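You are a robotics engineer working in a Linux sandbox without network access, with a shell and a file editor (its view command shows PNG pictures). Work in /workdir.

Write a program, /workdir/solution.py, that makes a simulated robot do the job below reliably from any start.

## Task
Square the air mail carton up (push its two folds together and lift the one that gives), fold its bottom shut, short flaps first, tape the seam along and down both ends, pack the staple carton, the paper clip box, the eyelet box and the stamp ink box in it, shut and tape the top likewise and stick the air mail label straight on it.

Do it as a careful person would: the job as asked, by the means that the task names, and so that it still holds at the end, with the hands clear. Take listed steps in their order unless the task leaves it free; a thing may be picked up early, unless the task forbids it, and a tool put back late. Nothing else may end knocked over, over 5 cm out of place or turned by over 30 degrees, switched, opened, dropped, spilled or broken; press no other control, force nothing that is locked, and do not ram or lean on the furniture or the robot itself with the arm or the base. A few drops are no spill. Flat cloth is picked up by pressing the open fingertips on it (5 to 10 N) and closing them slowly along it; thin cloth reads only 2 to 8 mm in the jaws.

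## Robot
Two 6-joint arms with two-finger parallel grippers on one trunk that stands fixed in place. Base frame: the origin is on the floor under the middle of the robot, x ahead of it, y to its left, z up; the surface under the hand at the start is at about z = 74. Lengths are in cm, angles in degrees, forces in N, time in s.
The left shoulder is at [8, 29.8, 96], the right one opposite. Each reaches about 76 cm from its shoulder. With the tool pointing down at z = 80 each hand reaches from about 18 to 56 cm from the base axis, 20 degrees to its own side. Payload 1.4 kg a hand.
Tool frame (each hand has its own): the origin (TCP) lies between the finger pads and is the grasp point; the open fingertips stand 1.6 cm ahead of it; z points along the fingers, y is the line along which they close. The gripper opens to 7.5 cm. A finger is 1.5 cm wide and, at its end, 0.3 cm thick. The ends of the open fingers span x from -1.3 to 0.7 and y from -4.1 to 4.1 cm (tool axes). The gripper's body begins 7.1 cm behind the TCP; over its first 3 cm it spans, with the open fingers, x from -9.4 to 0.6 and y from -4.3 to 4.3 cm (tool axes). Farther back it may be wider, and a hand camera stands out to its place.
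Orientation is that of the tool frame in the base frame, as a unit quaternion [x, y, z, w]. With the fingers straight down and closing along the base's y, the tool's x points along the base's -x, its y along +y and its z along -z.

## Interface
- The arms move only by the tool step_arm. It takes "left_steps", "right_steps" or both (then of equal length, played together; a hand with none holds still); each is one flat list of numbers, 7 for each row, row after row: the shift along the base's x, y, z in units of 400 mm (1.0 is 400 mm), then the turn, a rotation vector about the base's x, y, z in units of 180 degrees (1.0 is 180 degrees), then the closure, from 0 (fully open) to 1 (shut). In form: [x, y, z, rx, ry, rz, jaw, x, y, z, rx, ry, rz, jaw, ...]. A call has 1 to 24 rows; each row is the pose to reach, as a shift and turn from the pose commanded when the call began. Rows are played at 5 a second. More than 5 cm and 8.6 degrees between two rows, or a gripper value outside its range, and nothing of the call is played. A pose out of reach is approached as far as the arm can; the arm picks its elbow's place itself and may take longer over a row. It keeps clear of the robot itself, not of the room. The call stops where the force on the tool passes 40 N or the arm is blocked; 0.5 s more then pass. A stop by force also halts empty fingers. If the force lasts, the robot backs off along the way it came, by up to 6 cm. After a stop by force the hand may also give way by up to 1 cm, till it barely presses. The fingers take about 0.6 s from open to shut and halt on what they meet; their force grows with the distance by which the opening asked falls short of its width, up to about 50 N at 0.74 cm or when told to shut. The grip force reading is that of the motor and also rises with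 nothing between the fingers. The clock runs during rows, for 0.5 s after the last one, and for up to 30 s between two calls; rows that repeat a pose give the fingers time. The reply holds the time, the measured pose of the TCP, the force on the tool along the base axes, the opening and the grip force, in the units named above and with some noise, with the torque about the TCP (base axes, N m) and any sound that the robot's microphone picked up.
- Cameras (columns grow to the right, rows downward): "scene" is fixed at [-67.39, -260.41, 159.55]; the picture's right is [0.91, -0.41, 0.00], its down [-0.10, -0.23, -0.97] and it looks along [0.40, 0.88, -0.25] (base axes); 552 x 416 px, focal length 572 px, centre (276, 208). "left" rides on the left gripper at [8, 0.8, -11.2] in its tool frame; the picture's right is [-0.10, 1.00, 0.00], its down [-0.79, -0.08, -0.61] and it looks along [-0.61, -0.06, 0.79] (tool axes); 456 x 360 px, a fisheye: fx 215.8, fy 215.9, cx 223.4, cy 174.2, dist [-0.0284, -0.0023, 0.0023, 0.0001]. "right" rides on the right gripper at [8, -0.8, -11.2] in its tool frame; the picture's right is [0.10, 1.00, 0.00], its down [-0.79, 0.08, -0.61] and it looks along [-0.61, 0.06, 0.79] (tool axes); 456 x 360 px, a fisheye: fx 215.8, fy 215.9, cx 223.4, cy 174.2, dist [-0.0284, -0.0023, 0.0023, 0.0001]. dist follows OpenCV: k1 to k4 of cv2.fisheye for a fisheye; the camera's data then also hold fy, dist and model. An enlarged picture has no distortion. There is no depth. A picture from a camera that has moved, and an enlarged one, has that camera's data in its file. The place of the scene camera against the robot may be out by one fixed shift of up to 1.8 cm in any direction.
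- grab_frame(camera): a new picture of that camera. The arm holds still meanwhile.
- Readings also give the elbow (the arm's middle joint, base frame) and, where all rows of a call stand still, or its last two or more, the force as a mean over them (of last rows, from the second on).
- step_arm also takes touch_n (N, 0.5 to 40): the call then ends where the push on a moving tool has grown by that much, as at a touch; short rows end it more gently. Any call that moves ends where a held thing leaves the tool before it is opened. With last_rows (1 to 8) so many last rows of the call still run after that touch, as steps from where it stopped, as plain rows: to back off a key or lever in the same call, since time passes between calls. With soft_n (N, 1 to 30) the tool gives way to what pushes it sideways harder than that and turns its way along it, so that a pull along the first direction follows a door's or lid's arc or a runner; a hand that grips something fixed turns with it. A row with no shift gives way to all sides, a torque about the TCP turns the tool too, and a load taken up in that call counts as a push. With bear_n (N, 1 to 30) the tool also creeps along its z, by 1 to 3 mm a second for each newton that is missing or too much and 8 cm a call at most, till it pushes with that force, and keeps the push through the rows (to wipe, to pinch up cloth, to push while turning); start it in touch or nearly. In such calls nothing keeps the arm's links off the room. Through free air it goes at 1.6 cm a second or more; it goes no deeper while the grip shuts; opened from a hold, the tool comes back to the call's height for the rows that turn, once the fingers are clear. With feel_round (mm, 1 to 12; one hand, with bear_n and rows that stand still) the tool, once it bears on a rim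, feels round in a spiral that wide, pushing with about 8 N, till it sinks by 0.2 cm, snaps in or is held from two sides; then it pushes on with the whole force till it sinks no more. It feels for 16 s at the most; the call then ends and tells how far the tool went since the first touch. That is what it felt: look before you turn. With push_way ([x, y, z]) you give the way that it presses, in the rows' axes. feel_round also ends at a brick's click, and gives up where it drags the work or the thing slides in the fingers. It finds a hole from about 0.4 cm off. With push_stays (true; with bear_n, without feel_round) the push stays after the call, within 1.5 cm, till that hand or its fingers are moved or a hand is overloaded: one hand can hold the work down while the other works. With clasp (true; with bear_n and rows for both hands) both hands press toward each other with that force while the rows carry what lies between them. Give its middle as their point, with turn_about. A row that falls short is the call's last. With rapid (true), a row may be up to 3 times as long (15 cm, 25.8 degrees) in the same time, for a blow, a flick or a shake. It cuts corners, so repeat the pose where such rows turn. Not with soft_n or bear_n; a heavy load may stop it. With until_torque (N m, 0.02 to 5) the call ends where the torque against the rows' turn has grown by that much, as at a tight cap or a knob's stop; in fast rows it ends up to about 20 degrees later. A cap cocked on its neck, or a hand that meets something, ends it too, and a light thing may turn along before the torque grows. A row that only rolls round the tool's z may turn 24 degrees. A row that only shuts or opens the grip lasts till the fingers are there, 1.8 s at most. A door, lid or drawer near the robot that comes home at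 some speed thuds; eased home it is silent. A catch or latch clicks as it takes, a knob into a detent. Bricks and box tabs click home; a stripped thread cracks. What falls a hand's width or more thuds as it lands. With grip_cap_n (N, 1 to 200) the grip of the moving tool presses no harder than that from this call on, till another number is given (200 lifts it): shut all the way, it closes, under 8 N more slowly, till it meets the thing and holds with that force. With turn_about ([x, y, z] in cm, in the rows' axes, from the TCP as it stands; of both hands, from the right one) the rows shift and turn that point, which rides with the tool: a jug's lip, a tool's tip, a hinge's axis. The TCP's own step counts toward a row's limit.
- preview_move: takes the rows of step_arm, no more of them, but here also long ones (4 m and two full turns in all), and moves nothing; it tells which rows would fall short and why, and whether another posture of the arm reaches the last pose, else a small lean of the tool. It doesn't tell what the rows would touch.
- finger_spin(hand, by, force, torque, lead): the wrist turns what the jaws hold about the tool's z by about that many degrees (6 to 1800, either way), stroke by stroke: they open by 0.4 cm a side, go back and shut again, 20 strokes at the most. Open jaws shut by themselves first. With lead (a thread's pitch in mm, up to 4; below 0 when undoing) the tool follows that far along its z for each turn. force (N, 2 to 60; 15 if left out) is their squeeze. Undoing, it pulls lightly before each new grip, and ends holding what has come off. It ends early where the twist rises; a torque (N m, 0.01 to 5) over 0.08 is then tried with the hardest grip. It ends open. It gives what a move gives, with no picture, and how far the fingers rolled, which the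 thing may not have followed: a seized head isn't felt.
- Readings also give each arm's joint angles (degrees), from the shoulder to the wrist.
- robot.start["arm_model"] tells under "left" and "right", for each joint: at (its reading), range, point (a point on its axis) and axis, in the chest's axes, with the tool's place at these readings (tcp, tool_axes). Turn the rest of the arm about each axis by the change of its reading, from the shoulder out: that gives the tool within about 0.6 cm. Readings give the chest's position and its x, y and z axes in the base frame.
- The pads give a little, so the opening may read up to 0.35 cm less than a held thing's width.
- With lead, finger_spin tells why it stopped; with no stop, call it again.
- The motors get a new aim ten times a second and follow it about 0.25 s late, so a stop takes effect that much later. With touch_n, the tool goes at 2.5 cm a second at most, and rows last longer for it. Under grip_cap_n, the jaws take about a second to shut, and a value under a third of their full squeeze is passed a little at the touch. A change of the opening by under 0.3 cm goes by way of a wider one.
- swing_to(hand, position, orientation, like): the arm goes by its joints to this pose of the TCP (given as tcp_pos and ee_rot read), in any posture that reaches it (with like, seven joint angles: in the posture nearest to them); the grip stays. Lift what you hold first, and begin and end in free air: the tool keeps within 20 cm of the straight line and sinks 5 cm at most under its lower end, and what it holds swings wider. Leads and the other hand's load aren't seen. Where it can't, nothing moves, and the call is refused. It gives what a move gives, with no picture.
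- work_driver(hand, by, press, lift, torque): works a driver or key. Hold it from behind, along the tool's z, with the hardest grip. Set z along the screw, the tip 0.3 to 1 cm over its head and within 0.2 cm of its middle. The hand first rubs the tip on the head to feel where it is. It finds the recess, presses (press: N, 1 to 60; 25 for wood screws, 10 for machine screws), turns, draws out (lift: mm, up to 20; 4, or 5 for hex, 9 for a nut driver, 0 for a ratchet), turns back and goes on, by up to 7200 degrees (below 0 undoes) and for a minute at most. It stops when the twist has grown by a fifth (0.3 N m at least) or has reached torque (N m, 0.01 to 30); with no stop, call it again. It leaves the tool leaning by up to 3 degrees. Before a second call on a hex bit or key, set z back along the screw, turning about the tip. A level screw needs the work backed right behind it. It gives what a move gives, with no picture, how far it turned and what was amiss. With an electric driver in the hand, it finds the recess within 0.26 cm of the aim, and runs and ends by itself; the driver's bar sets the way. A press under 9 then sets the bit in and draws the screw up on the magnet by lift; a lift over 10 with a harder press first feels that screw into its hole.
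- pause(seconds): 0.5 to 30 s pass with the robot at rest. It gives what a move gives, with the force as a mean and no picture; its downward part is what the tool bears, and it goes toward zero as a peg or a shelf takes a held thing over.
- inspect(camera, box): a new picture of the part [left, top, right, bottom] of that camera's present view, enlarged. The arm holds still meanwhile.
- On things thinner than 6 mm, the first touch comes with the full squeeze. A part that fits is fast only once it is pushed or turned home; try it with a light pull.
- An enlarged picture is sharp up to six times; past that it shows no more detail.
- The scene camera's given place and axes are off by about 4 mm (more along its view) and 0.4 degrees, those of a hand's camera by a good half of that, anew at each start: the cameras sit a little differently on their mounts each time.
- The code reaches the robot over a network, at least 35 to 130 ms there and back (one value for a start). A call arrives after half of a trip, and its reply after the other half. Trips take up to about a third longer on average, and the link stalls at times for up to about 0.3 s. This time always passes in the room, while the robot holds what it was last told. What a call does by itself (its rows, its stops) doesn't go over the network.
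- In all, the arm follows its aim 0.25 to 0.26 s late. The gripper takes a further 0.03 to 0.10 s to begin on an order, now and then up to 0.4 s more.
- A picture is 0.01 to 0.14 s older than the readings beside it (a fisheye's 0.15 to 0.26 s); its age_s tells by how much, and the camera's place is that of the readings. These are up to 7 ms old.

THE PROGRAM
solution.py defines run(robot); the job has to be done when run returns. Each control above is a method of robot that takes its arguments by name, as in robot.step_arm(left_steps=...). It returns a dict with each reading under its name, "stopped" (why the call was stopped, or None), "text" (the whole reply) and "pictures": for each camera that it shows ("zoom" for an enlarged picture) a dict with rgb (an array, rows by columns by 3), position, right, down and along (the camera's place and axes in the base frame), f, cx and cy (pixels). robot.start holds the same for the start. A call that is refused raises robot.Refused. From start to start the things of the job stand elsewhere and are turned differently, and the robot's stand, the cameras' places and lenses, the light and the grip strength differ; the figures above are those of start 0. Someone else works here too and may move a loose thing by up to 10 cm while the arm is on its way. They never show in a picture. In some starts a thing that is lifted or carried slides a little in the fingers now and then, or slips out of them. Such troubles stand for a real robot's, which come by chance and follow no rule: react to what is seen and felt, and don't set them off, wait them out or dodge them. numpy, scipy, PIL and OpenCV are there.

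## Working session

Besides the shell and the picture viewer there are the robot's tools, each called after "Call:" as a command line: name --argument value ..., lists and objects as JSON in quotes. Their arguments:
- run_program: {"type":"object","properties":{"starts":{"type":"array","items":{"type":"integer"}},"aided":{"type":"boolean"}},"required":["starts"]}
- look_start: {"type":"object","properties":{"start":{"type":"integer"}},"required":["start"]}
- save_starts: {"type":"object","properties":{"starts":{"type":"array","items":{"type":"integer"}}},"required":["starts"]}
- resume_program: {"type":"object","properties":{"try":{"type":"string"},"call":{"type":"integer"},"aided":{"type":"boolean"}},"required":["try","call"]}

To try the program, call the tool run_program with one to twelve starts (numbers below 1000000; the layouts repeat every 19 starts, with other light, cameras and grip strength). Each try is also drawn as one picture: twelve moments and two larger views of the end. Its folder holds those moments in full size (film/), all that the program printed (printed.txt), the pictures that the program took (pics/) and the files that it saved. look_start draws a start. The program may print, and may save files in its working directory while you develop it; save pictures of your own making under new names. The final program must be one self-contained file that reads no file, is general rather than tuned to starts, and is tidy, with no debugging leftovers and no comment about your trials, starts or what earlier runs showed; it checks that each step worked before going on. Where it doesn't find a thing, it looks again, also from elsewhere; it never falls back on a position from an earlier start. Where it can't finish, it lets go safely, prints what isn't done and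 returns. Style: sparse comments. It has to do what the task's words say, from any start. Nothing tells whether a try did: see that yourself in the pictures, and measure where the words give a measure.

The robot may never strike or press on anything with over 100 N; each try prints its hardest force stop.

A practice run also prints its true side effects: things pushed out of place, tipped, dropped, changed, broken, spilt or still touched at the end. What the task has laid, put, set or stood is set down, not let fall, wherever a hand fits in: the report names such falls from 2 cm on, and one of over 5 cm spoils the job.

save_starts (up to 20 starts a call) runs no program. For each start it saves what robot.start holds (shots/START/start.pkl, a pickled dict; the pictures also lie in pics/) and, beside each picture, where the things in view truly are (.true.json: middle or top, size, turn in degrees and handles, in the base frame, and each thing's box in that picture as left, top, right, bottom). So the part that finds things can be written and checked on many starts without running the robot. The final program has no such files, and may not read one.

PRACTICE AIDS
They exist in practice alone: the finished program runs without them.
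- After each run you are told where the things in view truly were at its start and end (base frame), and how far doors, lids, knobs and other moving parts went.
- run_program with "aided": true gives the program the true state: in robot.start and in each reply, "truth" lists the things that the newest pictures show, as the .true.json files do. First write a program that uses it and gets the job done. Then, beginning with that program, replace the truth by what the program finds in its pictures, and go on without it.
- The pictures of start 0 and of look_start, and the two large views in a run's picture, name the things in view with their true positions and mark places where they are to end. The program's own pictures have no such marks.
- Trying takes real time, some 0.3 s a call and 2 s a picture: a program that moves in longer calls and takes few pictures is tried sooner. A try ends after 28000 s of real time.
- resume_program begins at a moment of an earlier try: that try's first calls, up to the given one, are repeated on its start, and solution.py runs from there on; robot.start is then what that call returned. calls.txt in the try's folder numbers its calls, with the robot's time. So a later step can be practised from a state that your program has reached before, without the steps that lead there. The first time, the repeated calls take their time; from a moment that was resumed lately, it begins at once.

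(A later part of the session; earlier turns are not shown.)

```bash
cd /workdir; cat src/f_carry.py
```

```text
# ---------------------------------------------------------------- carrying the tape gun and the boxes

GUN_BALLS = np.vstack([beads((-28, 3.15, 0), (-17, 3.15, 0), 1.5, 5), beads((-4, 2, 0), (-0.5, 0.3, 0), 2.4, 2),
                       [(*(ROLL + 3.1 * flat(a)), 2.6) for a in range(0, 360, 45)]])
GUN_MIDDLE, GUN_WEIGHT, HANDLE = vec(-12, 4.5, 0), 4.5, 2.2
FORWARD = [Pose((-22.6, 3.15, height), down(0, lean)) for lean, height in ((0, -0.5), (-8, 0.3), (10, -0.7))]
BACKWARD = Pose((-19.4, 3.15, -0.7), down(180))
HANDY = vec(40, 32, TABLE)

# In the carton: the box's place along and across the seam and its tilt; the hand's lean and its place along the box.
SLOTS = {"staple carton": (2.3, 1.2, 1, -1, 2.3), "paper clip box": (-6.0, 1.8, 8.5, 31, 0.2),
         "eyelet box": (-6.4, -3.8, -19, 34, 0.2), "stamp ink box": (1.4, -4.2, -18, -5, 0.9)}


def way_up(pose, balls, rise):
    """From the table up into the air, out from under the robot's beam first where that is needed."""
    out = max(0, 17.5 - (placed(pose, balls) @ (1, 0, 0, -1)).min()) * X
    return [pose.shifted(by) for by in ([0.3 * Z, out + 0.3 * Z] if out[0] else []) + [out + rise * Z]]


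def holds(bench, hand, width):
    return abs(bench.arms.width(hand) - width) < 1


def take_up(bench, hand, name, grip, balls, weight, rise, width, **squeeze):
    """Grips the thing under the hand and lifts it; says whether it has come along."""
    arms, at = bench.arms, bench.things[name].pose @ grip
    wide, balls = arms.opening[hand], placed(grip.inv(), balls)
    if not (arms.go(hand, at.shifted(2.5 * Z), speed=14) or arms.go(hand, at, speed=4, hold=1)):
        arms.grip(hand, 0, **squeeze)
        if holds(bench, hand, width):
            bench.room.held[hand], arms.load[hand] = balls, (weight[0] * Z, grip.inv() @ weight[1])
            arms.wait(0.5)
            stopped = arms.go(hand, way_up(at, balls, rise), speed=9)
            if holds(bench, hand, width):
                if not stopped:
                    bench.carried[name], bench.grips[hand] = bench.things.pop(name), grip
                    return True
                arms.go(hand, at, speed=8)
    let_go(bench, hand, wide)
    arms.go(hand, at.shifted(rise * Z))
    return False


def let_go(bench, hand, opening):
    arms = bench.arms
    bench.room.held[hand], arms.load[hand], arms.point[hand] = NOTHING, (np.zeros(3), TIP), TIP
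    arms.go(hand, arms.want[hand])
    arms.grip(hand, opening, grip_cap_n=200)


def set_down(bench, hand, name, pose, grip, rise, width, opening):
    """Carries the held thing to the pose and leaves it there; says whether it stayed in the hand so long."""
    arms, end = bench.arms, pose @ grip
    *low, high = way_up(end, bench.room.held[hand], rise)
    bench.room.travel(**{hand: high}, speed=15, spin=30)
    kept = holds(bench, hand, width)
    if kept:
        arms.go(hand, (low[-1] if low else end).shifted(2 * Z), speed=12)
        arms.go(hand, low[::-1] + [end], speed=4, hold=1)
    let_go(bench, hand, opening)
    if kept:
        arms.shift(hand, rise * Z)
    bench.things[name] = bench.carried.pop(name).at(pose)
    return kept


def gun_grip(bench, grips, poses):
    """The easiest of the grips for the gun at all these poses."""
    return bench.room.easiest("right", grips, lambda grip: [(pose @ grip).shifted(z * Z) for pose in poses for z in (0, 10)],
                              but=("gun", "carton", "table"), opening=5.5, enough=2.2)


def take_gun(bench, grips, goals=()):
    """Picks the gun up; returns the grip, or None if it has been moved or has not come along."""
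    def grip():
        return gun_grip(bench, grips, [bench.things["gun"].pose, *goals])[0]

    if bench.hover("gun", lambda: {"right": (bench.things["gun"].pose @ grip()).shifted(10 * Z)}, 5.5):
        chosen, bench.gun_home = grip(), bench.gun_home or bench.things["gun"].pose
        if take_up(bench, "right", "gun", chosen, GUN_BALLS, (GUN_WEIGHT, GUN_MIDDLE), 11, HANDLE):
            return chosen
    return None


def lay_gun(bench, goal, grip):
    """Sets the held gun down and says whether it is then seen to lie at the goal."""
    if not (set_down(bench, "right", "gun", goal, grip, 11, HANDLE, 5.5) and bench.see("gun", bench.views(["right"]))):
        bench.seek("gun")
    return goal.near(bench.things["gun"].pose, 2.5, 10)


def move_gun(bench, goal):
    """Takes the gun to the goal, by way of its parking place where no grip serves both ends."""
    grips = FORWARD + [BACKWARD]
    for _ in range(7):
        pose = bench.things["gun"].pose
        stop = goal if pose.near(bench.gun_park, 3, 12) or gun_grip(bench, grips, [pose, goal])[1] > 0.3 else bench.gun_park
        if (grip := take_gun(bench, grips, [stop])) and lay_gun(bench, stop, grip) and stop is goal:
            return
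    raise Failed("the tape gun could not be moved")


def draw_gun(bench):
    """Picks the gun up the way round that taping needs."""
    for _ in range(5):
        pose = bench.things["gun"].pose
        if not pose.near(bench.gun_park, 3, 12) and gun_grip(bench, [BACKWARD], [pose])[1] < 1:
            move_gun(bench, bench.gun_park)
        if take_gun(bench, [BACKWARD]):
            return
    raise Failed("the tape gun could not be picked up")


def parking_place(bench):
    """A place aside for the gun, turned so far that it can be gripped from either end."""
    best, lane = (None, -np.inf), work_room(bench, "right")
    obstacles = bench.room.obstacles(("gun", "carton", "table"))
    places = lattice(np.arange(bench.near + 6, 50, 2), np.arange(-30, bench.right_end + 8, -2), range(25, 75, 6))
    costs = 0.02 * np.linalg.norm(places[:, :2] - (36, -38), axis=1)
    for (x, y, yaw), cost in zip(places[np.argsort(costs)], np.sort(costs)):
        pose = Pose((x, y, GUN_HEIGHT), rot(Z, yaw)) @ Pose(-ROLL)
        balls = placed(pose, GUN_BALLS)
        score = min(clear_of(balls, obstacles), apart(balls, lane) + 0.5, margin("right", pose @ BACKWARD) / 8, 2.5)
        if "carton" in bench.things:
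            score = min(score, clear_of(balls, bench.things["carton"].boxes()))
        if score - cost > best[1]:
            score = min(score, gun_grip(bench, [BACKWARD], [pose])[1], gun_grip(bench, FORWARD[:1], [pose])[1])
            best = max(best, (pose, score - cost), key=lambda pair: pair[1])
    return best[0]


def box_opening(thing):
    return min(OPEN, thing.shape[1] + 2.8)


def box_balls(thing):
    length, width, height = thing.shape
    return beads((-length / 3, 0, height / 2), (length / 3, 0, height / 2), width / 2, 3)


def seek_boxes(bench, name):
    """Looks for the box, and at the others, which it may have struck."""
    views = bench.seek(name)
    for other in BOXES.keys() & bench.things.keys() - {name}:
        bench.see(other, views, yaws=range(0, 180, 15))


def box_grips(thing, lean, along, skew=0, tilt=0):
    """A grip across the box from either end."""
    height = max(thing.shape[2] - 1.7, 0.8) + 0.06 * abs(tilt)
    return [Pose(R=rot(Z, end)) @ tip(vec(along, 0, height), down(skew, lean) @ rot(X, tilt)) for end in (0, 180)]


def easiest_grip(bench, name, thing, grips):
    low = (name, "table") + ("carton",) * int(bench.things["carton"].shape[0] < 45)
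    return bench.room.easiest("left", grips, lambda grip: [(thing.pose @ grip).shifted(z * Z) for z in (0.3, 7)],
                              but=low, opening=box_opening(thing), enough=1.8, also=[BERTH])


def packing_grip(bench, name, thing):
    return easiest_grip(bench, name, thing, box_grips(thing, *SLOTS[name][3:]))


def any_grip(bench, name, thing):
    """The most upright grip that has room, and that room."""
    slants = itertools.product((0, 15, -15, 30, 40, 48), (0, 15, -15), (0, 8, -8))
    return easiest_grip(bench, name, thing, [
        grip for lean, skew, tilt in sorted(slants, key=lambda slant: np.abs(slant) @ (1, 1.5, 4))
        for grip in box_grips(thing, lean, (1.9 - thing.shape[0] / 2) * (lean > 30), skew, tilt)])


def take_box(bench, name, choose):
    """Picks the box up with the grip that is chosen for it; returns that grip, or None if the box has not come along."""
    def grip():
        return choose(bench, name, bench.things[name])

    if not (bench.hover(name, lambda: {"left": (bench.things[name].pose @ grip()[0]).shifted(7 * Z)},
                        box_opening(bench.things[name])) and lies_flat(bench.things[name])):
        return None
    (chosen, ease), (_, width, height), balls = grip(), bench.things[name].shape, box_balls(bench.things[name])
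    if ease > 0.3 and take_up(bench, "left", name, chosen, balls, (1.0, height / 2 * Z), 7, width, grip_cap_n=25):
        return chosen
    seek_boxes(bench, name)
    return None


def hooking(bench, name):
    """Where the fingertips catch behind a far box, and where they pull it."""
    thing = bench.things[name]
    pull = unit(HANDY - thing.pose.p)
    behind = np.min(thing.shape[:2] / 2 / (np.abs(pull @ thing.pose.R)[:2] + 1e-6)) + 0.6
    return thing.pose.p + (thing.shape[2] - 0.6) * Z - behind * pull, 10 * pull


def sliding(bench, name):
    """Where the fingertips press on a box that lies too near something else, and where they pull it."""
    thing, obstacles = bench.things[name], bench.room.obstacles((name, "table"))

    def merit(pull):
        rooms = [clear_of(placed(thing.pose.shifted(t * pull), box_balls(thing)), obstacles) for t in (0.3, 0.65, 1)]
        end = thing.pose.p + pull
        return np.minimum(rooms, (1, 2, 4.5)).sum() - 0.2 * np.linalg.norm(end - HANDY) + min(end[0] - bench.near - 5, 0)

    return thing.pose @ (thing.shape[2] * Z), max((7 * flat(angle) for angle in range(0, 360, 20)), key=merit)


def tipping(bench, name):
    """Where the fingertips press on a box that stands on edge, and where they pull it over."""
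    pose, height = bench.things[name].pose, bench.things[name].shape[2]
    obstacles = bench.room.obstacles((name, "table"))
    pull = max((pose.R[:, 1], -pose.R[:, 1]), key=lambda pull: pull @ unit(HANDY - pose.p)
               + min(clear_of(beads(pose.p + 4 * pull, pose.p + (height + 1) * pull, 2, 2), obstacles), 3))
    return pose.p + height * Z + 0.3 * pull, height * (0.9 * pull - 0.3 * Z)


def drag_box(bench, name, way, opening=0.0, press=2.0):
    arms = bench.arms

    def stroke():
        top, pull = way(bench, name)
        points = [top + 6 * Z, top, top + pull]
        leans = [facing("left", heading(top - (6, 30, 0)), pitch, 0, roll)
                 for roll in (0, 70, -70) for pitch in (75, 60, 50, 42)[opening > 0:]]
        leans += [facing("left", 0, pitch, 0, roll) for pitch in (100, 110, 120) for roll in (-45, 45, -80, 80)]
        R = bench.room.easiest("left", leans, lambda R: [tip(p, R) for p in points], (name,), opening, 2, [BERTH])[0]
        return [tip(p, R) for p in points]

    if not bench.hover(name, lambda: {"left": stroke()[0]}, opening):
        return
    (_, top, end), thing = stroke(), bench.things[name]
    pull = (end.p - top.p) * (1, 1, 0)
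    if not arms.go("left", [top, (top, -(press + 0.5) * Z)], speed=6, hold=1):
        arms.go("left", (end, 2 * unit(pull) - press * Z), speed=5)
    arms.go("left", [arms.want["left"].shifted(-0.7 * unit(pull)), arms.want["left"].shifted(7 * Z - unit(pull))])
    bench.things[name] = thing.sides[0].at(thing.pose.shifted(0.9 * pull))
    seek_boxes(bench, name)


def readiness(bench, name, thing):
    """Over 1 where the box is out of the carton's way and can be gripped as it is to be packed."""
    return min(thing.pose.p[1] - 27, clear_of(work_room(bench, "left"), thing.boxes()), packing_grip(bench, name, thing)[1])


def free_spot(bench, name, grip):
    thing, best = bench.carried[name], (None, -np.inf)
    others = [bench.things[other].pose.p for other in BOXES if other in bench.things] + [vec(0, 0, 0)]
    spots = lattice(np.arange(max(bench.near + 5, 27), 56, 2), np.arange(31, bench.left_end - 6, 2), (TABLE,))
    costs = 0.3 * np.maximum(11 - cdist(spots, others).min(axis=1), 0) + 0.01 * np.linalg.norm(spots - (46, 34, TABLE), axis=1)
    for spot, cost in zip(spots[np.argsort(costs)], np.sort(costs)):
        if 1.8 - cost > best[1]:
            there = thing.at(Pose(spot, rot(Z, heading(spot - (6, 30, 0)) - heading(grip.R[:, 1]) + 90)))
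            score = min(readiness(bench, name, there), easiest_grip(bench, name, there, [grip])[1], 1.8)
            best = max(best, (there.pose, score - cost), key=lambda pair: pair[1])
    return best[0]


def put_aside(bench, name, grip):
    thing = bench.carried[name]
    if not (set_down(bench, "left", name, free_spot(bench, name, grip), grip, 7, thing.shape[1], box_opening(thing))
            and bench.see(name, bench.views(["left"]))):
        seek_boxes(bench, name)


def stage_box(bench, name, ready):
    """Moves the box till it lies so that ready() gives over 1 for it."""
    for _ in range(8):
        thing = bench.things[name]
        if not lies_flat(thing):
            drag_box(bench, name, tipping)
        elif ready(thing) > 1:
            return
        elif any_grip(bench, name, thing)[1] >= 1:
            if grip := take_box(bench, name, any_grip):
                put_aside(bench, name, grip)
        elif thing.pose.p[0] < 55:
            drag_box(bench, name, sliding, press=4.5)
        else:
            drag_box(bench, name, hooking, opening=2.5)
    raise Failed(f"the {name} could not be brought within reach")


def choose_spots(bench):
    """Draws the places for opening the carton and for working on it away from the label feeder as far as need be."""
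    feeder, far = np.concatenate([bench.room.fixed["feeder"], bench.things["label"].boxes()]), bench.spot[0]

    def tried(place):
        y, flat_x, flat_y = place
        bench.spot, bench.flat_spot = vec(far, y, TABLE), vec(flat_x, flat_y, TABLE)
        rooms = [min(clear_of(balls, feeder), 2.7) for balls in np.split(work_room(bench, "right"), 5)]
        return sum(rooms) - 0.3 * y + 0.15 * flat_x - 0.05 * flat_y

    tried(max(lattice((2, 3, 4), [x for x in far - np.arange(4) if x == far or x >= bench.near + 13], range(-2, 4)), key=tried))


def make_room(bench):
    choose_spots(bench)
    bench.room.travel(**HOME)
    bench.gun_park = parking_place(bench)
    move_gun(bench, bench.gun_park)
    bench.room.travel(right=HOME["right"])
    for name in sorted(BOXES, key=lambda name: bench.things[name].pose.p[0]):
        stage_box(bench, name, lambda thing: readiness(bench, name, thing))
```

```bash
cd /workdir; cat src/b_things.py src/j_pack.py src/y_run.py src/zz_main.py; cat dev/r5.py dev/drops.py; cat /tmp/p.py; cat /tmp/sub.py
```

```text
# ---------------------------------------------------------------- the things, as sets of boxes

LENGTH, WIDTH, CARD, FLAP = 21.0, 14.0, 0.38, 7.1
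ROLL, LEANING = vec(-10.65, 5.95, 0), rot(Y, 28)
BOXES = {"staple carton": ("green", (7.5, 4.5, 3.0)), "stamp ink box": ("purple", (8.5, 3.4, 3.4)),
         "paper clip box": ("red", (7.0, 5.0, 2.4)), "eyelet box": ("yellow", (5.5, 4.0, 2.8))}


def box(middle, size, R=np.eye(3)):
    """A box as the 3 x 4 map of the cube from -1 to 1."""
    return np.column_stack([R * np.array(size) / 2, middle])


def drum(middle, radius, height, count):
    half = np.pi / count / 2
    return [box(middle, (2 * radius * np.cos(half), 2 * radius * np.sin(half), height), rot(Z, 180 * k / count))
            for k in range(count)]


def carton_boxes(shape):
    """x runs along the seam, z from the bottom to the top.

    Shape: the corners' angle, then the angles of the bottom and of the top flaps, long and short by turns."""
    a, b = vec(-LENGTH / 2, -WIDTH / 2, 0), vec(LENGTH / 2, -WIDTH / 2, 0)
    side = WIDTH * flat(180 - shape[0])
    corners = [a, b, b + side, a + side]
    boxes = []
    for k in range(4):
        along = corners[(k + 1) % 4] - corners[k]
        length = np.linalg.norm(along)
        along = along / length
        out, hinge = vec(along[1], -along[0], 0), 4.65 if k % 2 else 5.05
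        middle = corners[k] + along * length / 2 + out * CARD / 2
        boxes.append(box(middle, (length + 0.3, CARD, 2 * hinge), np.column_stack([along, out, Z])))
        for up, angle in ((-Z, shape[1 + k]), (Z, shape[5 + k])):
            c, s = np.cos(np.radians(angle)), np.sin(np.radians(angle))
            way = c * up - s * out
            boxes.append(box(middle + hinge * up + way * FLAP / 2, (length - 0.2, CARD, FLAP),
                             np.column_stack([along, c * out + s * up, way])))
    return boxes


def gun_boxes(_):
    """Roll, handle and nose. The origin is the roller's middle; x runs from the handle to it and y toward the roll."""
    return drum(ROLL, 5.5, 4.8, 10) + [box((-23.0, 3.15, -0.25), (12.95, 1.9, 2.7)), box((-4, 2.8, 0), (11, 3, 4.8), rot(Z, -35))]


class Thing:
    """A pose, a shape that sets its boxes, the first boxes' colours, and points whose colours tell it from other things.

    It counts as seen where the share "sure" of each colour's outline is found. Its sides are the ways in which it may lie."""

    def __init__(self, build, colours, sure=0.0, shape=(), probes=(), sides=()):
        self.build, self.colours, self.sure, self.probes, self.sides = build, np.array(colours), sure, probes, sides
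        self.pose, self.shape = Pose(), np.array(shape, float)

    def at(self, pose=None, shape=None):
        thing = copy.copy(self)
        thing.pose, thing.shape = pose or self.pose, np.array(self.shape if shape is None else shape, float)
        return thing

    def boxes(self):
        boxes = self.pose.R @ np.array(self.build(self.shape))
        boxes[:, :, 3] += self.pose.p
        return boxes

    def stepped(self, step):
        return self.at(Pose(self.pose.p + step[:3], turn(step[3:6]) @ self.pose.R), self.shape + step[6:])


def lattice(xs, ys, zs):
    return np.array(list(itertools.product(xs, ys, zs)), float)


def small_box(name):
    (colour, (length, width, height)), sides = BOXES[name], []
    for size in ((length, width, height), (length, height, width), (width, height, length)):
        sides.append(Thing(lambda shape: [box((0, 0, shape[2] / 2), shape)], [colour], 0.42, size,
                           [(lattice((-0.4, 0, 0.4), (-0.36, 0.36), (0.3, 0.8)) * size, [colour])], sides))
    return sides[0]


def lies_flat(small):
    return small.shape[2] <= small.shape[1] + 0.01


CARTON = Thing(carton_boxes, ["card"] * 12, 0.7, [90] + [0] * 8)
FLAT_CARTON = Thing(carton_boxes, ["card"] * 12, 0.7, [2] + [0] * 8, [
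    (lattice((-22, -15, -7, 1, 8), (-6.3,), (-10, -7, 0, 7, 10)), ["card"]),
    (np.vstack([lattice((-27, 13), (-7,), (-9, 0, 9)), lattice((-20, -7, 6), (-7,), (-15, 15))]), ["table"])])
GUN = Thing(gun_boxes, ["card"] * 10 + ["blue"], 0.25, probes=[
    ([ROLL + 2.4 * Z + 4.4 * flat(a) for a in range(0, 360, 60)], ["orange"]),
    ([ROLL + 2.4 * Z + 1.5 * flat(a) for a in range(0, 360, 120)], ["blue"]),
    ([ROLL + 2.4 * Z] + [(x, 3.15, 0) for x in (-28, -26, -24, -21, -19)], ["blue"])])
LABEL = Thing(lambda _: [box((0, 0, 0), (11.4, 7.5, 0.05))], ["white"], 0.55, probes=[
    (lattice((-4.2, 0, 4.2), (-2.6, 0, 2.6), (0,)), ["white"]), (lattice((-7.2, 7.2), (-2.5, 0, 2.5), (0,)), ["dark"]),
    (lattice((-4, 0, 4), (-5.2,), (0,)), ["dark"]), (lattice((-4, 0, 4), (5.2,), (0,)), ["dark"])])
FEEDER = Thing(lambda _: [box((2.6, 0, -3.6), (11.8, 12.0, 7.8))], ["black"])
POSTER = Thing(lambda _: [box(LEANING[:, 2] * 15.5, (0.3, 42.5, 31), LEANING)], ["white"], 0.38, probes=[
    (lattice((0,), (-19, -10, 0, 10, 19), (1.5, 8, 15)) @ LEANING.T, ["white", "card"]),
    (lattice((0,), (-12, -4, 4, 12), (6, 16, 24)) @ LEANING.T, ["card"]),
    (np.vstack([lattice((-2.5,), (-18, -6, 6, 18), (0,)), lattice((0,), (-24, 24), (0,))]), ["table"])])
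POSTER_STAND = Thing(lambda _: [box((12, 0, 6), (11, 42.5, 12))], ["white"])


# ---------------------------------------------------------------- packing

def floor_of(carton):
    return rim_of(carton).shifted(-9.8 * Z)


def in_carton(bench, name, views):
    """Whether the box's colour shows over a good part of its size inside the carton."""
    colour, (length, width, height) = BOXES[name]
    points = floor_of(bench.things["carton"]) @ lattice(np.arange(-10, 10.1, 0.5), np.arange(-6.5, 6.6, 0.5), (height,))
    return max(0.25 * np.sum(view.shows(points) * view.read(view.masks[colour], view.pixels(points)[None])[0])
               for view in views) > 0.2 * length * width


def over_carton(bench):
    return tip(floor_of(bench.things["carton"]) @ (2, 0, 22), rot(Y, -20) @ down(-90, -4))


def sits_well(bench, name, grip):
    """Whether the held box is seen to lie in the fingers as it was gripped."""
    thing = bench.carried[name]
    held = Thing(lambda s: thing.at(Pose((s[0], 0, s[1]), rot(Y, s[2])) @ grip.inv()).boxes(), thing.colours, 0.5, (0, 0, 0))
    fit = Fit([held.at(bench.arms.pose("left"))], [(0,) * 6 + (0.6, 0.4, 6)], bench.views(["left"], hiding=()), FROM_AFAR[2:])
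    return fit.sure and np.all(np.abs(fit.thing.shape) < (0.8, 0.9, 10))


def put_in(bench, name, grip, wary):
    """Lowers the held box into its slot, lets it go and says whether it is then seen in the carton."""
    arms, (x, y, tilt, *_) = bench.arms, SLOTS[name]
    width, same_grip = bench.carried[name].shape[1], box_grips(bench.carried[name], *SLOTS[name][3:])[0]

    def at(up, lean=0.0, aside=0.0):
        share = np.interp(up, (1, 5, 12), (1, 0.8, 0.4))
        place = vec(x, share * y, up + abs(np.sin(np.radians(tilt))) * width / 2) + aside * np.sign((x, y, 0))
        pose = floor_of(bench.things["carton"]) @ Pose(place, rot(X, share * tilt) @ rot(Z, 180)) @ same_grip
        return pose.turned(Y, -np.interp(up, (8, 19.5), (0, lean)))

    def shaft():
        lean = max((0, 8, 16, 24, 32), key=lambda lean: min(margin("left", at(19.5, lean)), margin("left", at(14, lean)), 20))
        return [at(up, lean) for up in (19.5, 15, 12, 8, 5)]

    steady = bench.hover("carton", lambda: {"left": shaft()[0]}, None, LOOSE)
    if holds(bench, "left", width):
        if not steady or wary and not sits_well(bench, name, grip):
            put_aside(bench, name, grip)
            return False
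        arms.go("left", shaft(), speed=8)
        arms.go("left", [at(1), at(0)], speed=3.5, hold=1)
        if arms.pose("left").p[2] > at(1.4).p[2]:
            arms.go("left", [at(4.5), at(4.5, 0, 1), at(1, 0, 1), at(0, 0, 0.5)], speed=3.5, hold=1)
    let_go(bench, "left", width + 0.7)
    thing = bench.carried.pop(name)
    if arms.tip("left")[2] < TABLE + 19:
        arms.go("left", [at(1)] + shaft()[::-1], speed=9, hold=1)
    if in_carton(bench, name, bench.views(["left"])):
        return True
    bench.room.travel(left=over_carton(bench), opening=0, hold=1)
    if in_carton(bench, name, bench.views(["left"])):
        return True
    bench.things[name] = thing
    seek_boxes(bench, name)
    return False


def pack_box(bench, name):
    for attempt in range(7):
        herd(bench, slack=1.5)
        bench.room.travel(right=stance("right", *LOOKOUTS[0]))
        stage_box(bench, name, lambda thing: packing_grip(bench, name, thing)[1])
        if (grip := take_box(bench, name, packing_grip)) and put_in(bench, name, grip, attempt < 3):
            return
    raise Failed(f"the {name} could not be packed")


def pack_boxes(bench):
    for name in SLOTS:
        pack_box(bench, name)


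# ---------------------------------------------------------------- the job

def put_gun_back(bench):
    if bench.gun_home:
        move_gun(bench, bench.gun_home)
    bench.room.travel(**HOME)


def put_held_back(bench):
    for name, thing in list(bench.carried.items()):
        hand, width = ("right", HANDLE) if name == "gun" else ("left", thing.shape[1])
        set_down(bench, hand, name, thing.pose, bench.grips[hand], 11, width, min(width + 3, OPEN))


STEPS = (("find the things", Bench.survey), ("make room", make_room), ("square the carton up", square_up),
         ("turn its bottom up", stand_on_top), ("fold the bottom shut", fold_shut), ("tape the bottom", tape_shut),
         ("stand the carton on its bottom", stand_on_bottom), ("pack the boxes", pack_boxes), ("fold the top shut", fold_shut),
         ("tape the top", tape_shut), ("stick the label on", stick_label), ("put the tape gun back", put_gun_back))


def run(robot):
    bench = Bench(robot)
    for done, (_, step) in enumerate(STEPS):
        try:
            step(bench)
        except (Failed, robot.Refused) as trouble:
            print(f"Stopped: {trouble}. Not done: " + ", ".join(words for words, _ in STEPS[done:]) + ".")
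            for tidy in (put_held_back, put_gun_back):
                with contextlib.suppress(Failed, robot.Refused):
                    tidy(bench)
            return
    print("The carton is packed, taped and labelled.")
def tell(b, tag):
    b.arms.wait(0.5); T = b.arms.robot.truth
    for n in BOXES:
        t, m = T[n], b.things.get(n)
        log("  ", tag, n, "true", fmt(t["centre"]), t["yaw"], {k: v for k, v in t.items() if k not in ("name", "centre", "yaw", "box", "boxes")} if tag == "K" else "",
            "mine", m and fmt(m.pose @ (0, 0, m.shape[2] / 2)), m and fmt(m.shape), m and "tilt %.0f" % np.degrees(np.arccos(m.pose.R[2, 2])))
def run(robot):
    spy = Spy(robot); b = BENCH[0] = Bench(spy); SCENE[0] = robot.start["pictures"]["scene"]
    b.survey(); make_room(b); tell(b, "K")
    dice = np.random.default_rng(START); names = list(BOXES); a = b.arms
    for k in range(DROPS):
        name = names[(k + START) % 4]; other = names[(k + START + 1 + dice.integers(3)) % 4]; mode = MODES[(k // 2 + k + START) % len(MODES)]
        try:
            stage_box(b, name, lambda t: any_grip(b, name, t)[1])
            grip = take_box(b, name, any_grip)
            if not grip: continue
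            thing = b.carried[name]; at = b.things[other].pose.p + dice.uniform(1, 4) * flat(dice.uniform(0, 360))
            if mode != "on": at = free_spot(b, name, grip).p
            tilt = {"on": np.eye(3), "edge": rot(X, 68), "end": rot(Y, 68)}[mode]
            poses = [Pose(at + {"on": dice.uniform(5, 16), "edge": 6.5, "end": 7}[mode] * Z, rot(Z, y) @ t) @ grip for y in dice.permutation(np.arange(0, 360, 20)) for t in (tilt, tilt.T)]
            pose, ease = b.room.easiest("left", poses, lambda p: [p, p.shifted(5 * Z)], enough=1.5, opening=7)
            log("==== DROP", k, name, mode, other, "ease", ease)
            b.room.travel(left=pose.shifted(5 * Z)); a.go("left", pose, speed=8)
            let_go(b, "left", min(thing.shape[1] + 2.5, OPEN)); a.shift("left", 5 * Z)
            b.things[name] = b.carried.pop(name)
            b.look_from(LOOKOUTS[0]); snap(vec(*spy.truth[name]["centre"]), 26, "drop%d" % k)
            seek_boxes(b, name); tell(b, "D")
            for n in (name, other): stage_box(b, n, lambda t: packing_grip(b, n, t)[1])
            b.look_from(LOOKOUTS[0]); tell(b, "R")
        except Exception as e:
            log("FAILED", k, repr(e) if isinstance(e, Failed) else traceback.format_exc()); tell(b, "F")
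            for place in LOOKOUTS: b.look_from(place)
            if b.carried: return
            names = [n for n in names if abs(spy.truth[n]["centre"][2] - TABLE - BOXES[n][1][2] / 2) < 0.2]
            if len(names) < 4: return
DROPS, MODES = 10, ("on", "edge", "on", "end", "on")
import sys,re,glob
for d in sorted(glob.glob('/workdir/runs/%s_*'%sys.argv[1])):
    print('=====',d[-11:]); L=open(d+'/log.txt').read().split('==== DROP')
    for part in L[1:]:
        h=part.split('\n')[0]; k,rest=h.split()[0],h
        name=re.match(r' \d+ (.*?) (on|edge|end) ',h).group(1)
        out=[' '.join(h.split()[:-2])]
        for tag in 'DRF':
            for m in re.finditer(r'\n +%s (.*?) true \((.*?)\) \S+ +mine (.*)'%tag,part):
                n=m.group(1); t=[float(x) for x in m.group(2).split()]
                flat={'staple carton':75.5,'paper clip box':75.2,'eyelet box':75.4,'stamp ink box':75.7}[n]
                g=re.findall(r'\((.*?)\)',m.group(3)); me=[float(x) for x in g[0].split()] if g else [0,0,0]
                e=max(abs(a-b) for a,b in zip(t,me))
                if abs(t[2]-flat)>.15 or e>.9 or (n==name and tag=='D'): out.append('%s:%s(%.0f %.0f z%+.1f) e%.1f h%s'%(tag,n[:3],t[0],t[1],t[2]-flat,e,g[1].split()[2] if g else '-'))
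        acts=re.findall(r'\] (drag_box:\d+|take_up:5|set_down)',part); nd=len(re.findall(r'\] drag_box:1[67]',part))
        out.append('drags %d'%nd); out+=re.findall(r'(FAILED.*|STOP.{60})',part)
        print('  '+' | '.join(out))
exec(open('/workdir/dev/sv.py').read())
import re
part=int(sys.argv[1]); out=[]
for run in ['059_start%d'%s for s in ((19,22,35),(26,28,33))[part]]:
    fs=wfiles(run); num={int(re.findall(r'w_(\d+)',f)[0]):f for f in fs}; last=None
    for n,f in num.items():
        if not(f.endswith('_l.pkl') and num.get(n+1,'').endswith('_r.pkl')): continue
        V=[wload(f),wload(num[n+1])]; T={**V[1].d['truth'],**V[0].d['truth']}
        key=str([T[b]['centre'] for b in BOXES if b in T])+str(V[0].pose.p.round(-1))
        if key==last: continue
        last=key
        for b in BOXES:
            if b not in T or T[b]['centre'][2]<70: continue
            t=T[b]; dz=t['centre'][2]-74-BOXES[b][1][2]/2
            near=min([np.linalg.norm(np.subtract(t['centre'],T[o]['centre'])[:2]) for o in BOXES if o!=b and o in T]+[99])
            if abs(dz)<.15 and near>6 and (n+len(b))%5: continue
            th=small_box(b); t0=time.process_time()
            rough=find(th.at(Pose((45,30,TABLE))),ON_TABLE,V,55,range(0,180,15)); p=rough.thing.pose.p
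            fits=[find(s.at(Pose(p)),ON_TABLE,V,4,range(0,180,20),1.0) for s in th.sides]
            fits+=[find(th.at(Pose(p+2.8*Z)),sp,V,5,range(0,180,20),1.0) for sp in ((3,3,1,0,0,10),(3,3,1.5,15,15,10))]
            out.append(dict(run=run,n=n,b=b,t=t,dz=dz,near=near,cpu=time.process_time()-t0,fits=[(f.share,f.count,f.thing.pose@(0,0,f.thing.shape[2]/2)-t['centre'],np.degrees(np.arccos(min(f.thing.pose.R[2,2],1))),f.thing.pose.p[2]-74) for f in fits]))
pickle.dump(out,open('/tmp/p%d.pkl'%part,'wb'))
def sub(p,*pairs):
    s=open(p).read()
    for a,b in pairs:
        assert s.count(a)==1,(p,a,s.count(a))
        s=s.replace(a,b)
    open(p,'w').write(s)
def cut(p,a,b,new):
    s=open(p).read(); i=s.index(a); j=s.index(b,i) if b else len(s)
    open(p,'w').write(s[:i]+new+s[j:])
```

```bash
cd /workdir; cat src/c_room.py
```

```text
# ---------------------------------------------------------------- keeping clear of things

def beads(a, b, radius, count):
    return np.column_stack([np.linspace(a, b, count), np.full(count, radius)])


def placed(pose, balls):
    return np.column_stack([pose @ balls[:, :3], balls[:, 3]])


@functools.cache
def hand_balls(hand, opening):
    """The gripper as balls (x, y, z, radius) in the tool frame; the first six are its camera."""
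    balls = [[(8.5, 0.8 * SIDE[hand], -11.9, 1.9)], beads((0, 0, -11.9), (6, 0.8 * SIDE[hand], -11.9), 0.9, 5),
             beads((-4.4, 0, -10), (-4.4, 0, -17), 3.1, 3)]
    for side in (-1, 0, 1):
        balls.append(beads((-7.8, 2.7 * side, -8.3), (-0.9, 2.7 * side, -8.3), 2.0, 3))
    for side in (-1, 1):
        for z, flare, thick, count in ((1.3, -0.9, 0.3, 2), (0, -1.9, 0.5, 2), (-1.5, -3.1, 0.7, 3), (-3, -4.9, 1.4, 4),
                                       (-4.4, -7.5, 2.1, 4), (-6, -9.3, 3.2, 4)):
            y, r = side * (opening + thick) / 2, max(thick / 2, 0.3)
            balls.append(beads((0.65 - r, y, z), (flare + r, y, z), r, count))
    return np.vstack(balls)


def arm_balls(hand, pose, opening=0.0):
    """The upper arm (six balls), forearm, wrist and gripper as balls in the base frame."""
    _, (_, shoulder, elbow, knuckle, wrist, _), axes = chain(hand, joints(hand, pose)[0])
    bend = knuckle - rot(axes[2], FORE_BEND) @ unit(knuckle - elbow) * 24.5
    return np.vstack([beads(shoulder, elbow, 4.2, 6), beads(bend, knuckle, 3.8, 8),
                      beads(wrist, wrist + 5 * axes[4], 3.5, 3), placed(pose, hand_balls(hand, round(opening, 1)))])


def apart(a, b):
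    return (cdist(a[:, :3], b[:, :3]) - a[:, None, 3] - b[:, 3]).min()


def clear_of(balls, boxes):
    half = np.linalg.norm(boxes[:, :, :3], axis=1)
    out = np.abs((balls[:, :3] - boxes[:, None, :, 3]) @ (boxes[:, :, :3] / half[:, None])) - half[:, None]
    return (np.linalg.norm(np.maximum(out, 0), axis=2) + np.minimum(out.max(axis=2), 0) - balls[:, 3]).min()


def by_joints(hand, poses, count):
    """So many poses, evenly spread along the joints' straight way through the given ones."""
    q = np.array([joints(hand, pose)[0] for pose in poses])
    along = np.cumsum([0, *np.abs(np.diff(q, axis=0) * (1, 1, 1, 0.7, 0.6, 0.4)).max(axis=1) + 1e-6])
    marks = np.linspace(0, along[-1], count + 1)[1:]
    return [chain(hand, row)[0] for row in np.column_stack([np.interp(marks, along, column) for column in q.T])]


def facing(hand, yaw, pitch, swing=0.0, roll=0.0):
    """Tool axes: pitched down from the yaw, swung toward the other hand, and rolled."""
    return rot(Z, yaw) @ rot(Y, pitch) @ rot(Z, -SIDE[hand] * swing) @ frame(X, -Z) @ rot(Z, SIDE[hand] * roll)


def stance(hand, x, y, z, yaw, pitch, swing=0.0, roll=0.0):
    """A pose given for the left hand, mirrored for the right."""
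    return Pose((x, SIDE[hand] * y, z), facing(hand, SIDE[hand] * yaw, pitch, swing, roll))


def leaning(yaw, lean, roll=0.0):
    """Tool axes for a hand whose body leans toward the yaw."""
    return down(yaw + 180, lean) @ rot(Z, roll)


HOME = {h: stance(h, 30, 36, 101, 0, 78) for h in HANDS}
FIXTURES = np.array([box((2, 0, 81.5), (28, 90, 7)), box((-7, 0, 110), (14, 14, 50))])
BERTH = box((2, 0, 81.5), (30, 92, 9))
NOTHING = np.zeros((0, 4))


class Room:
    """What stands about, and how the hands get past it."""

    def __init__(self, arms):
        self.arms, self.things = arms, {}
        self.held, self.halfway = {h: NOTHING for h in HANDS}, dict(HOME)
        self.fixed = {"table": [box((50, 0, 78), (64, 200, 8))], "walls": [box((56, 0, 95), (2, 200, 60), LEANING)]}

    def obstacles(self, but=()):
        boxes = {**self.fixed, **{name: thing.boxes() for name, thing in self.things.items()}}
        return np.concatenate([FIXTURES] + [boxes[name] for name in boxes if name not in but])

    def balls(self, hand, pose, opening=None):
        opening = self.arms.opening[hand] if opening is None else opening
        return np.vstack([arm_balls(hand, pose, opening), placed(pose, self.held[hand])])

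    def gap(self, hand, pose, obstacles, opening=None):
        balls = self.balls(hand, pose, opening)
        return min(clear_of(balls[6:], obstacles), apart(balls[17:], balls[:6]) - 1)

    def ease(self, hand, path, obstacles, opening=None):
        """The least room that the hand has on this path: to things in cm, to its joints' stops in 8 degrees."""
        poses = [w[0] if isinstance(w, tuple) else w for w in path]
        least = min(margin(hand, pose) for pose in poses) / 8
        return least if least < 0 else min(least, *(self.gap(hand, pose, obstacles, opening) for pose in poses))

    def easiest(self, hand, options, path, but=(), opening=None, enough=2.5, also=()):
        """The first option whose path has room enough, or else the one with most, and its room."""
        obstacles, best = np.array([*self.obstacles(but), *also]), (None, -np.inf)
        for option in options:
            ease = self.ease(hand, path(option), obstacles, opening)
            if ease > best[1] + 0.05:
                best = option, ease
            if ease >= enough:
                break
        return best

    def ways(self, hand, goal, opening, slack):
        """Ways to the goal that keep clear of the room, the simplest first."""
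        start, obstacles = self.arms.want[hand], self.obstacles()
        ends = [(pose, self.gap(hand, pose, obstacles, opening) - 0.3, margin(hand, pose)) for pose in (start, goal)]
        least = min(8, ends[0][2] - 1, ends[1][2] - 1) - 3 * slack

        def free(pose):
            wanted = min(3.0, *(gap + 0.25 * pose.gap(end)[0] for end, gap, _ in ends)) - slack
            return margin(hand, pose) > least and self.gap(hand, pose, obstacles, opening) > wanted

        def offs(pose):
            near = [pose.shifted(by) for by in (7 * Z, 13 * Z, -7 * pose.R[:, 2], 8 * SIDE[hand] * Y + 5 * Z)]
            return [[]] + [[off] for off in near if all(free(p) for p in by_joints(hand, [pose, off], 3))]

        pairs = [(a, b) for a in offs(start) for b in offs(goal)]
        vias = sorted((a + middle + b for a, b in pairs for middle in ([], [self.halfway[hand]])), key=len)
        dice = np.random.default_rng(0)
        between = (joints(hand, start)[0] + joints(hand, goal)[0]) / 2
        for k in range(len(vias) + 150):
            if k >= len(vias):
                a, b = pairs[dice.integers(len(pairs))]
                q = np.clip(between + dice.normal((0, -15, 0, -10, 0, 0), (25, 15, 20, 25, 25, 30)), *LIMITS.T)
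                vias.append(a + [chain(hand, q)[0]] + b)
            if all(free(pose) for pose in vias[k]):
                way = by_joints(hand, [start] + vias[k] + [goal], 20)
                if all(free(way[i]) for i in np.argsort(np.arange(20) * 7 % 20)):
                    yield way

    def travel(self, left=None, right=None, opening=None, **options):
        """Takes the hands to these poses through free air, by another way if they are stopped."""
        goals = {h: goal for h, goal in zip(HANDS, (left, right)) if goal is not None}
        asked = opening if isinstance(opening, dict) else {h: opening for h in goals}
        for skip in range(3):
            moves = next(filter(None, (self.route(goals, asked, skip, slack) for slack in (0, 0.8, 1.6, 2.4))), None)
            if not moves:
                raise Failed("there is no free way for the hands")
            if not any(self.arms.move(**paths, opening=asked, **options) for paths in moves):
                for h in goals:
                    if self.arms.astray(h) and not len(self.held[h]):
                        self.arms.regain(h)
                return
        raise Failed("the hands are held up on their way")

    def route(self, goals, asked, skip, slack):
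        """The moves, of both hands at once or of one after the other, that keep the arms apart."""
        arms = self.arms
        wide = {h: max(arms.opening[h], asked.get(h) or 0) for h in HANDS}
        finders = {h: itertools.islice(self.ways(h, goals[h], wide[h], slack), skip, None) if h in goals else iter([[arms.want[h]]])
                   for h in HANDS}
        first = {h: self.balls(h, arms.want[h], wide[h]) for h in HANDS}
        last = {h: self.balls(h, goals.get(h, arms.want[h]), wide[h]) for h in HANDS}
        wanted = min(2.5, apart(*first.values()) - 0.3, apart(*last.values()) - 0.3) - slack / 2
        found = {h: [] for h in HANDS}
        for _ in range(12):
            for h in HANDS:
                found[h] += [(way, [self.balls(h, p, wide[h]) for p in way]) for way in itertools.islice(finders[h], 1)]
            for (way_l, balls_l), (way_r, balls_r) in itertools.product(found["left"], found["right"]):
                left, right = {"left": way_l}, {"right": way_r}
                for moves, pairs in (
                        ([left | right], zip(balls_l, balls_r)),
                        ([left, right], [(b, first["right"]) for b in balls_l] + [(last["left"], b) for b in balls_r]),
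                        ([right, left], [(first["left"], b) for b in balls_r] + [(b, last["right"]) for b in balls_l])):
                    if (len(moves) > 1 or len(goals) > 1) and all(apart(a, b) > wanted for a, b in pairs):
                        return [paths for paths in moves if paths.keys() <= goals.keys()]
        return None
```

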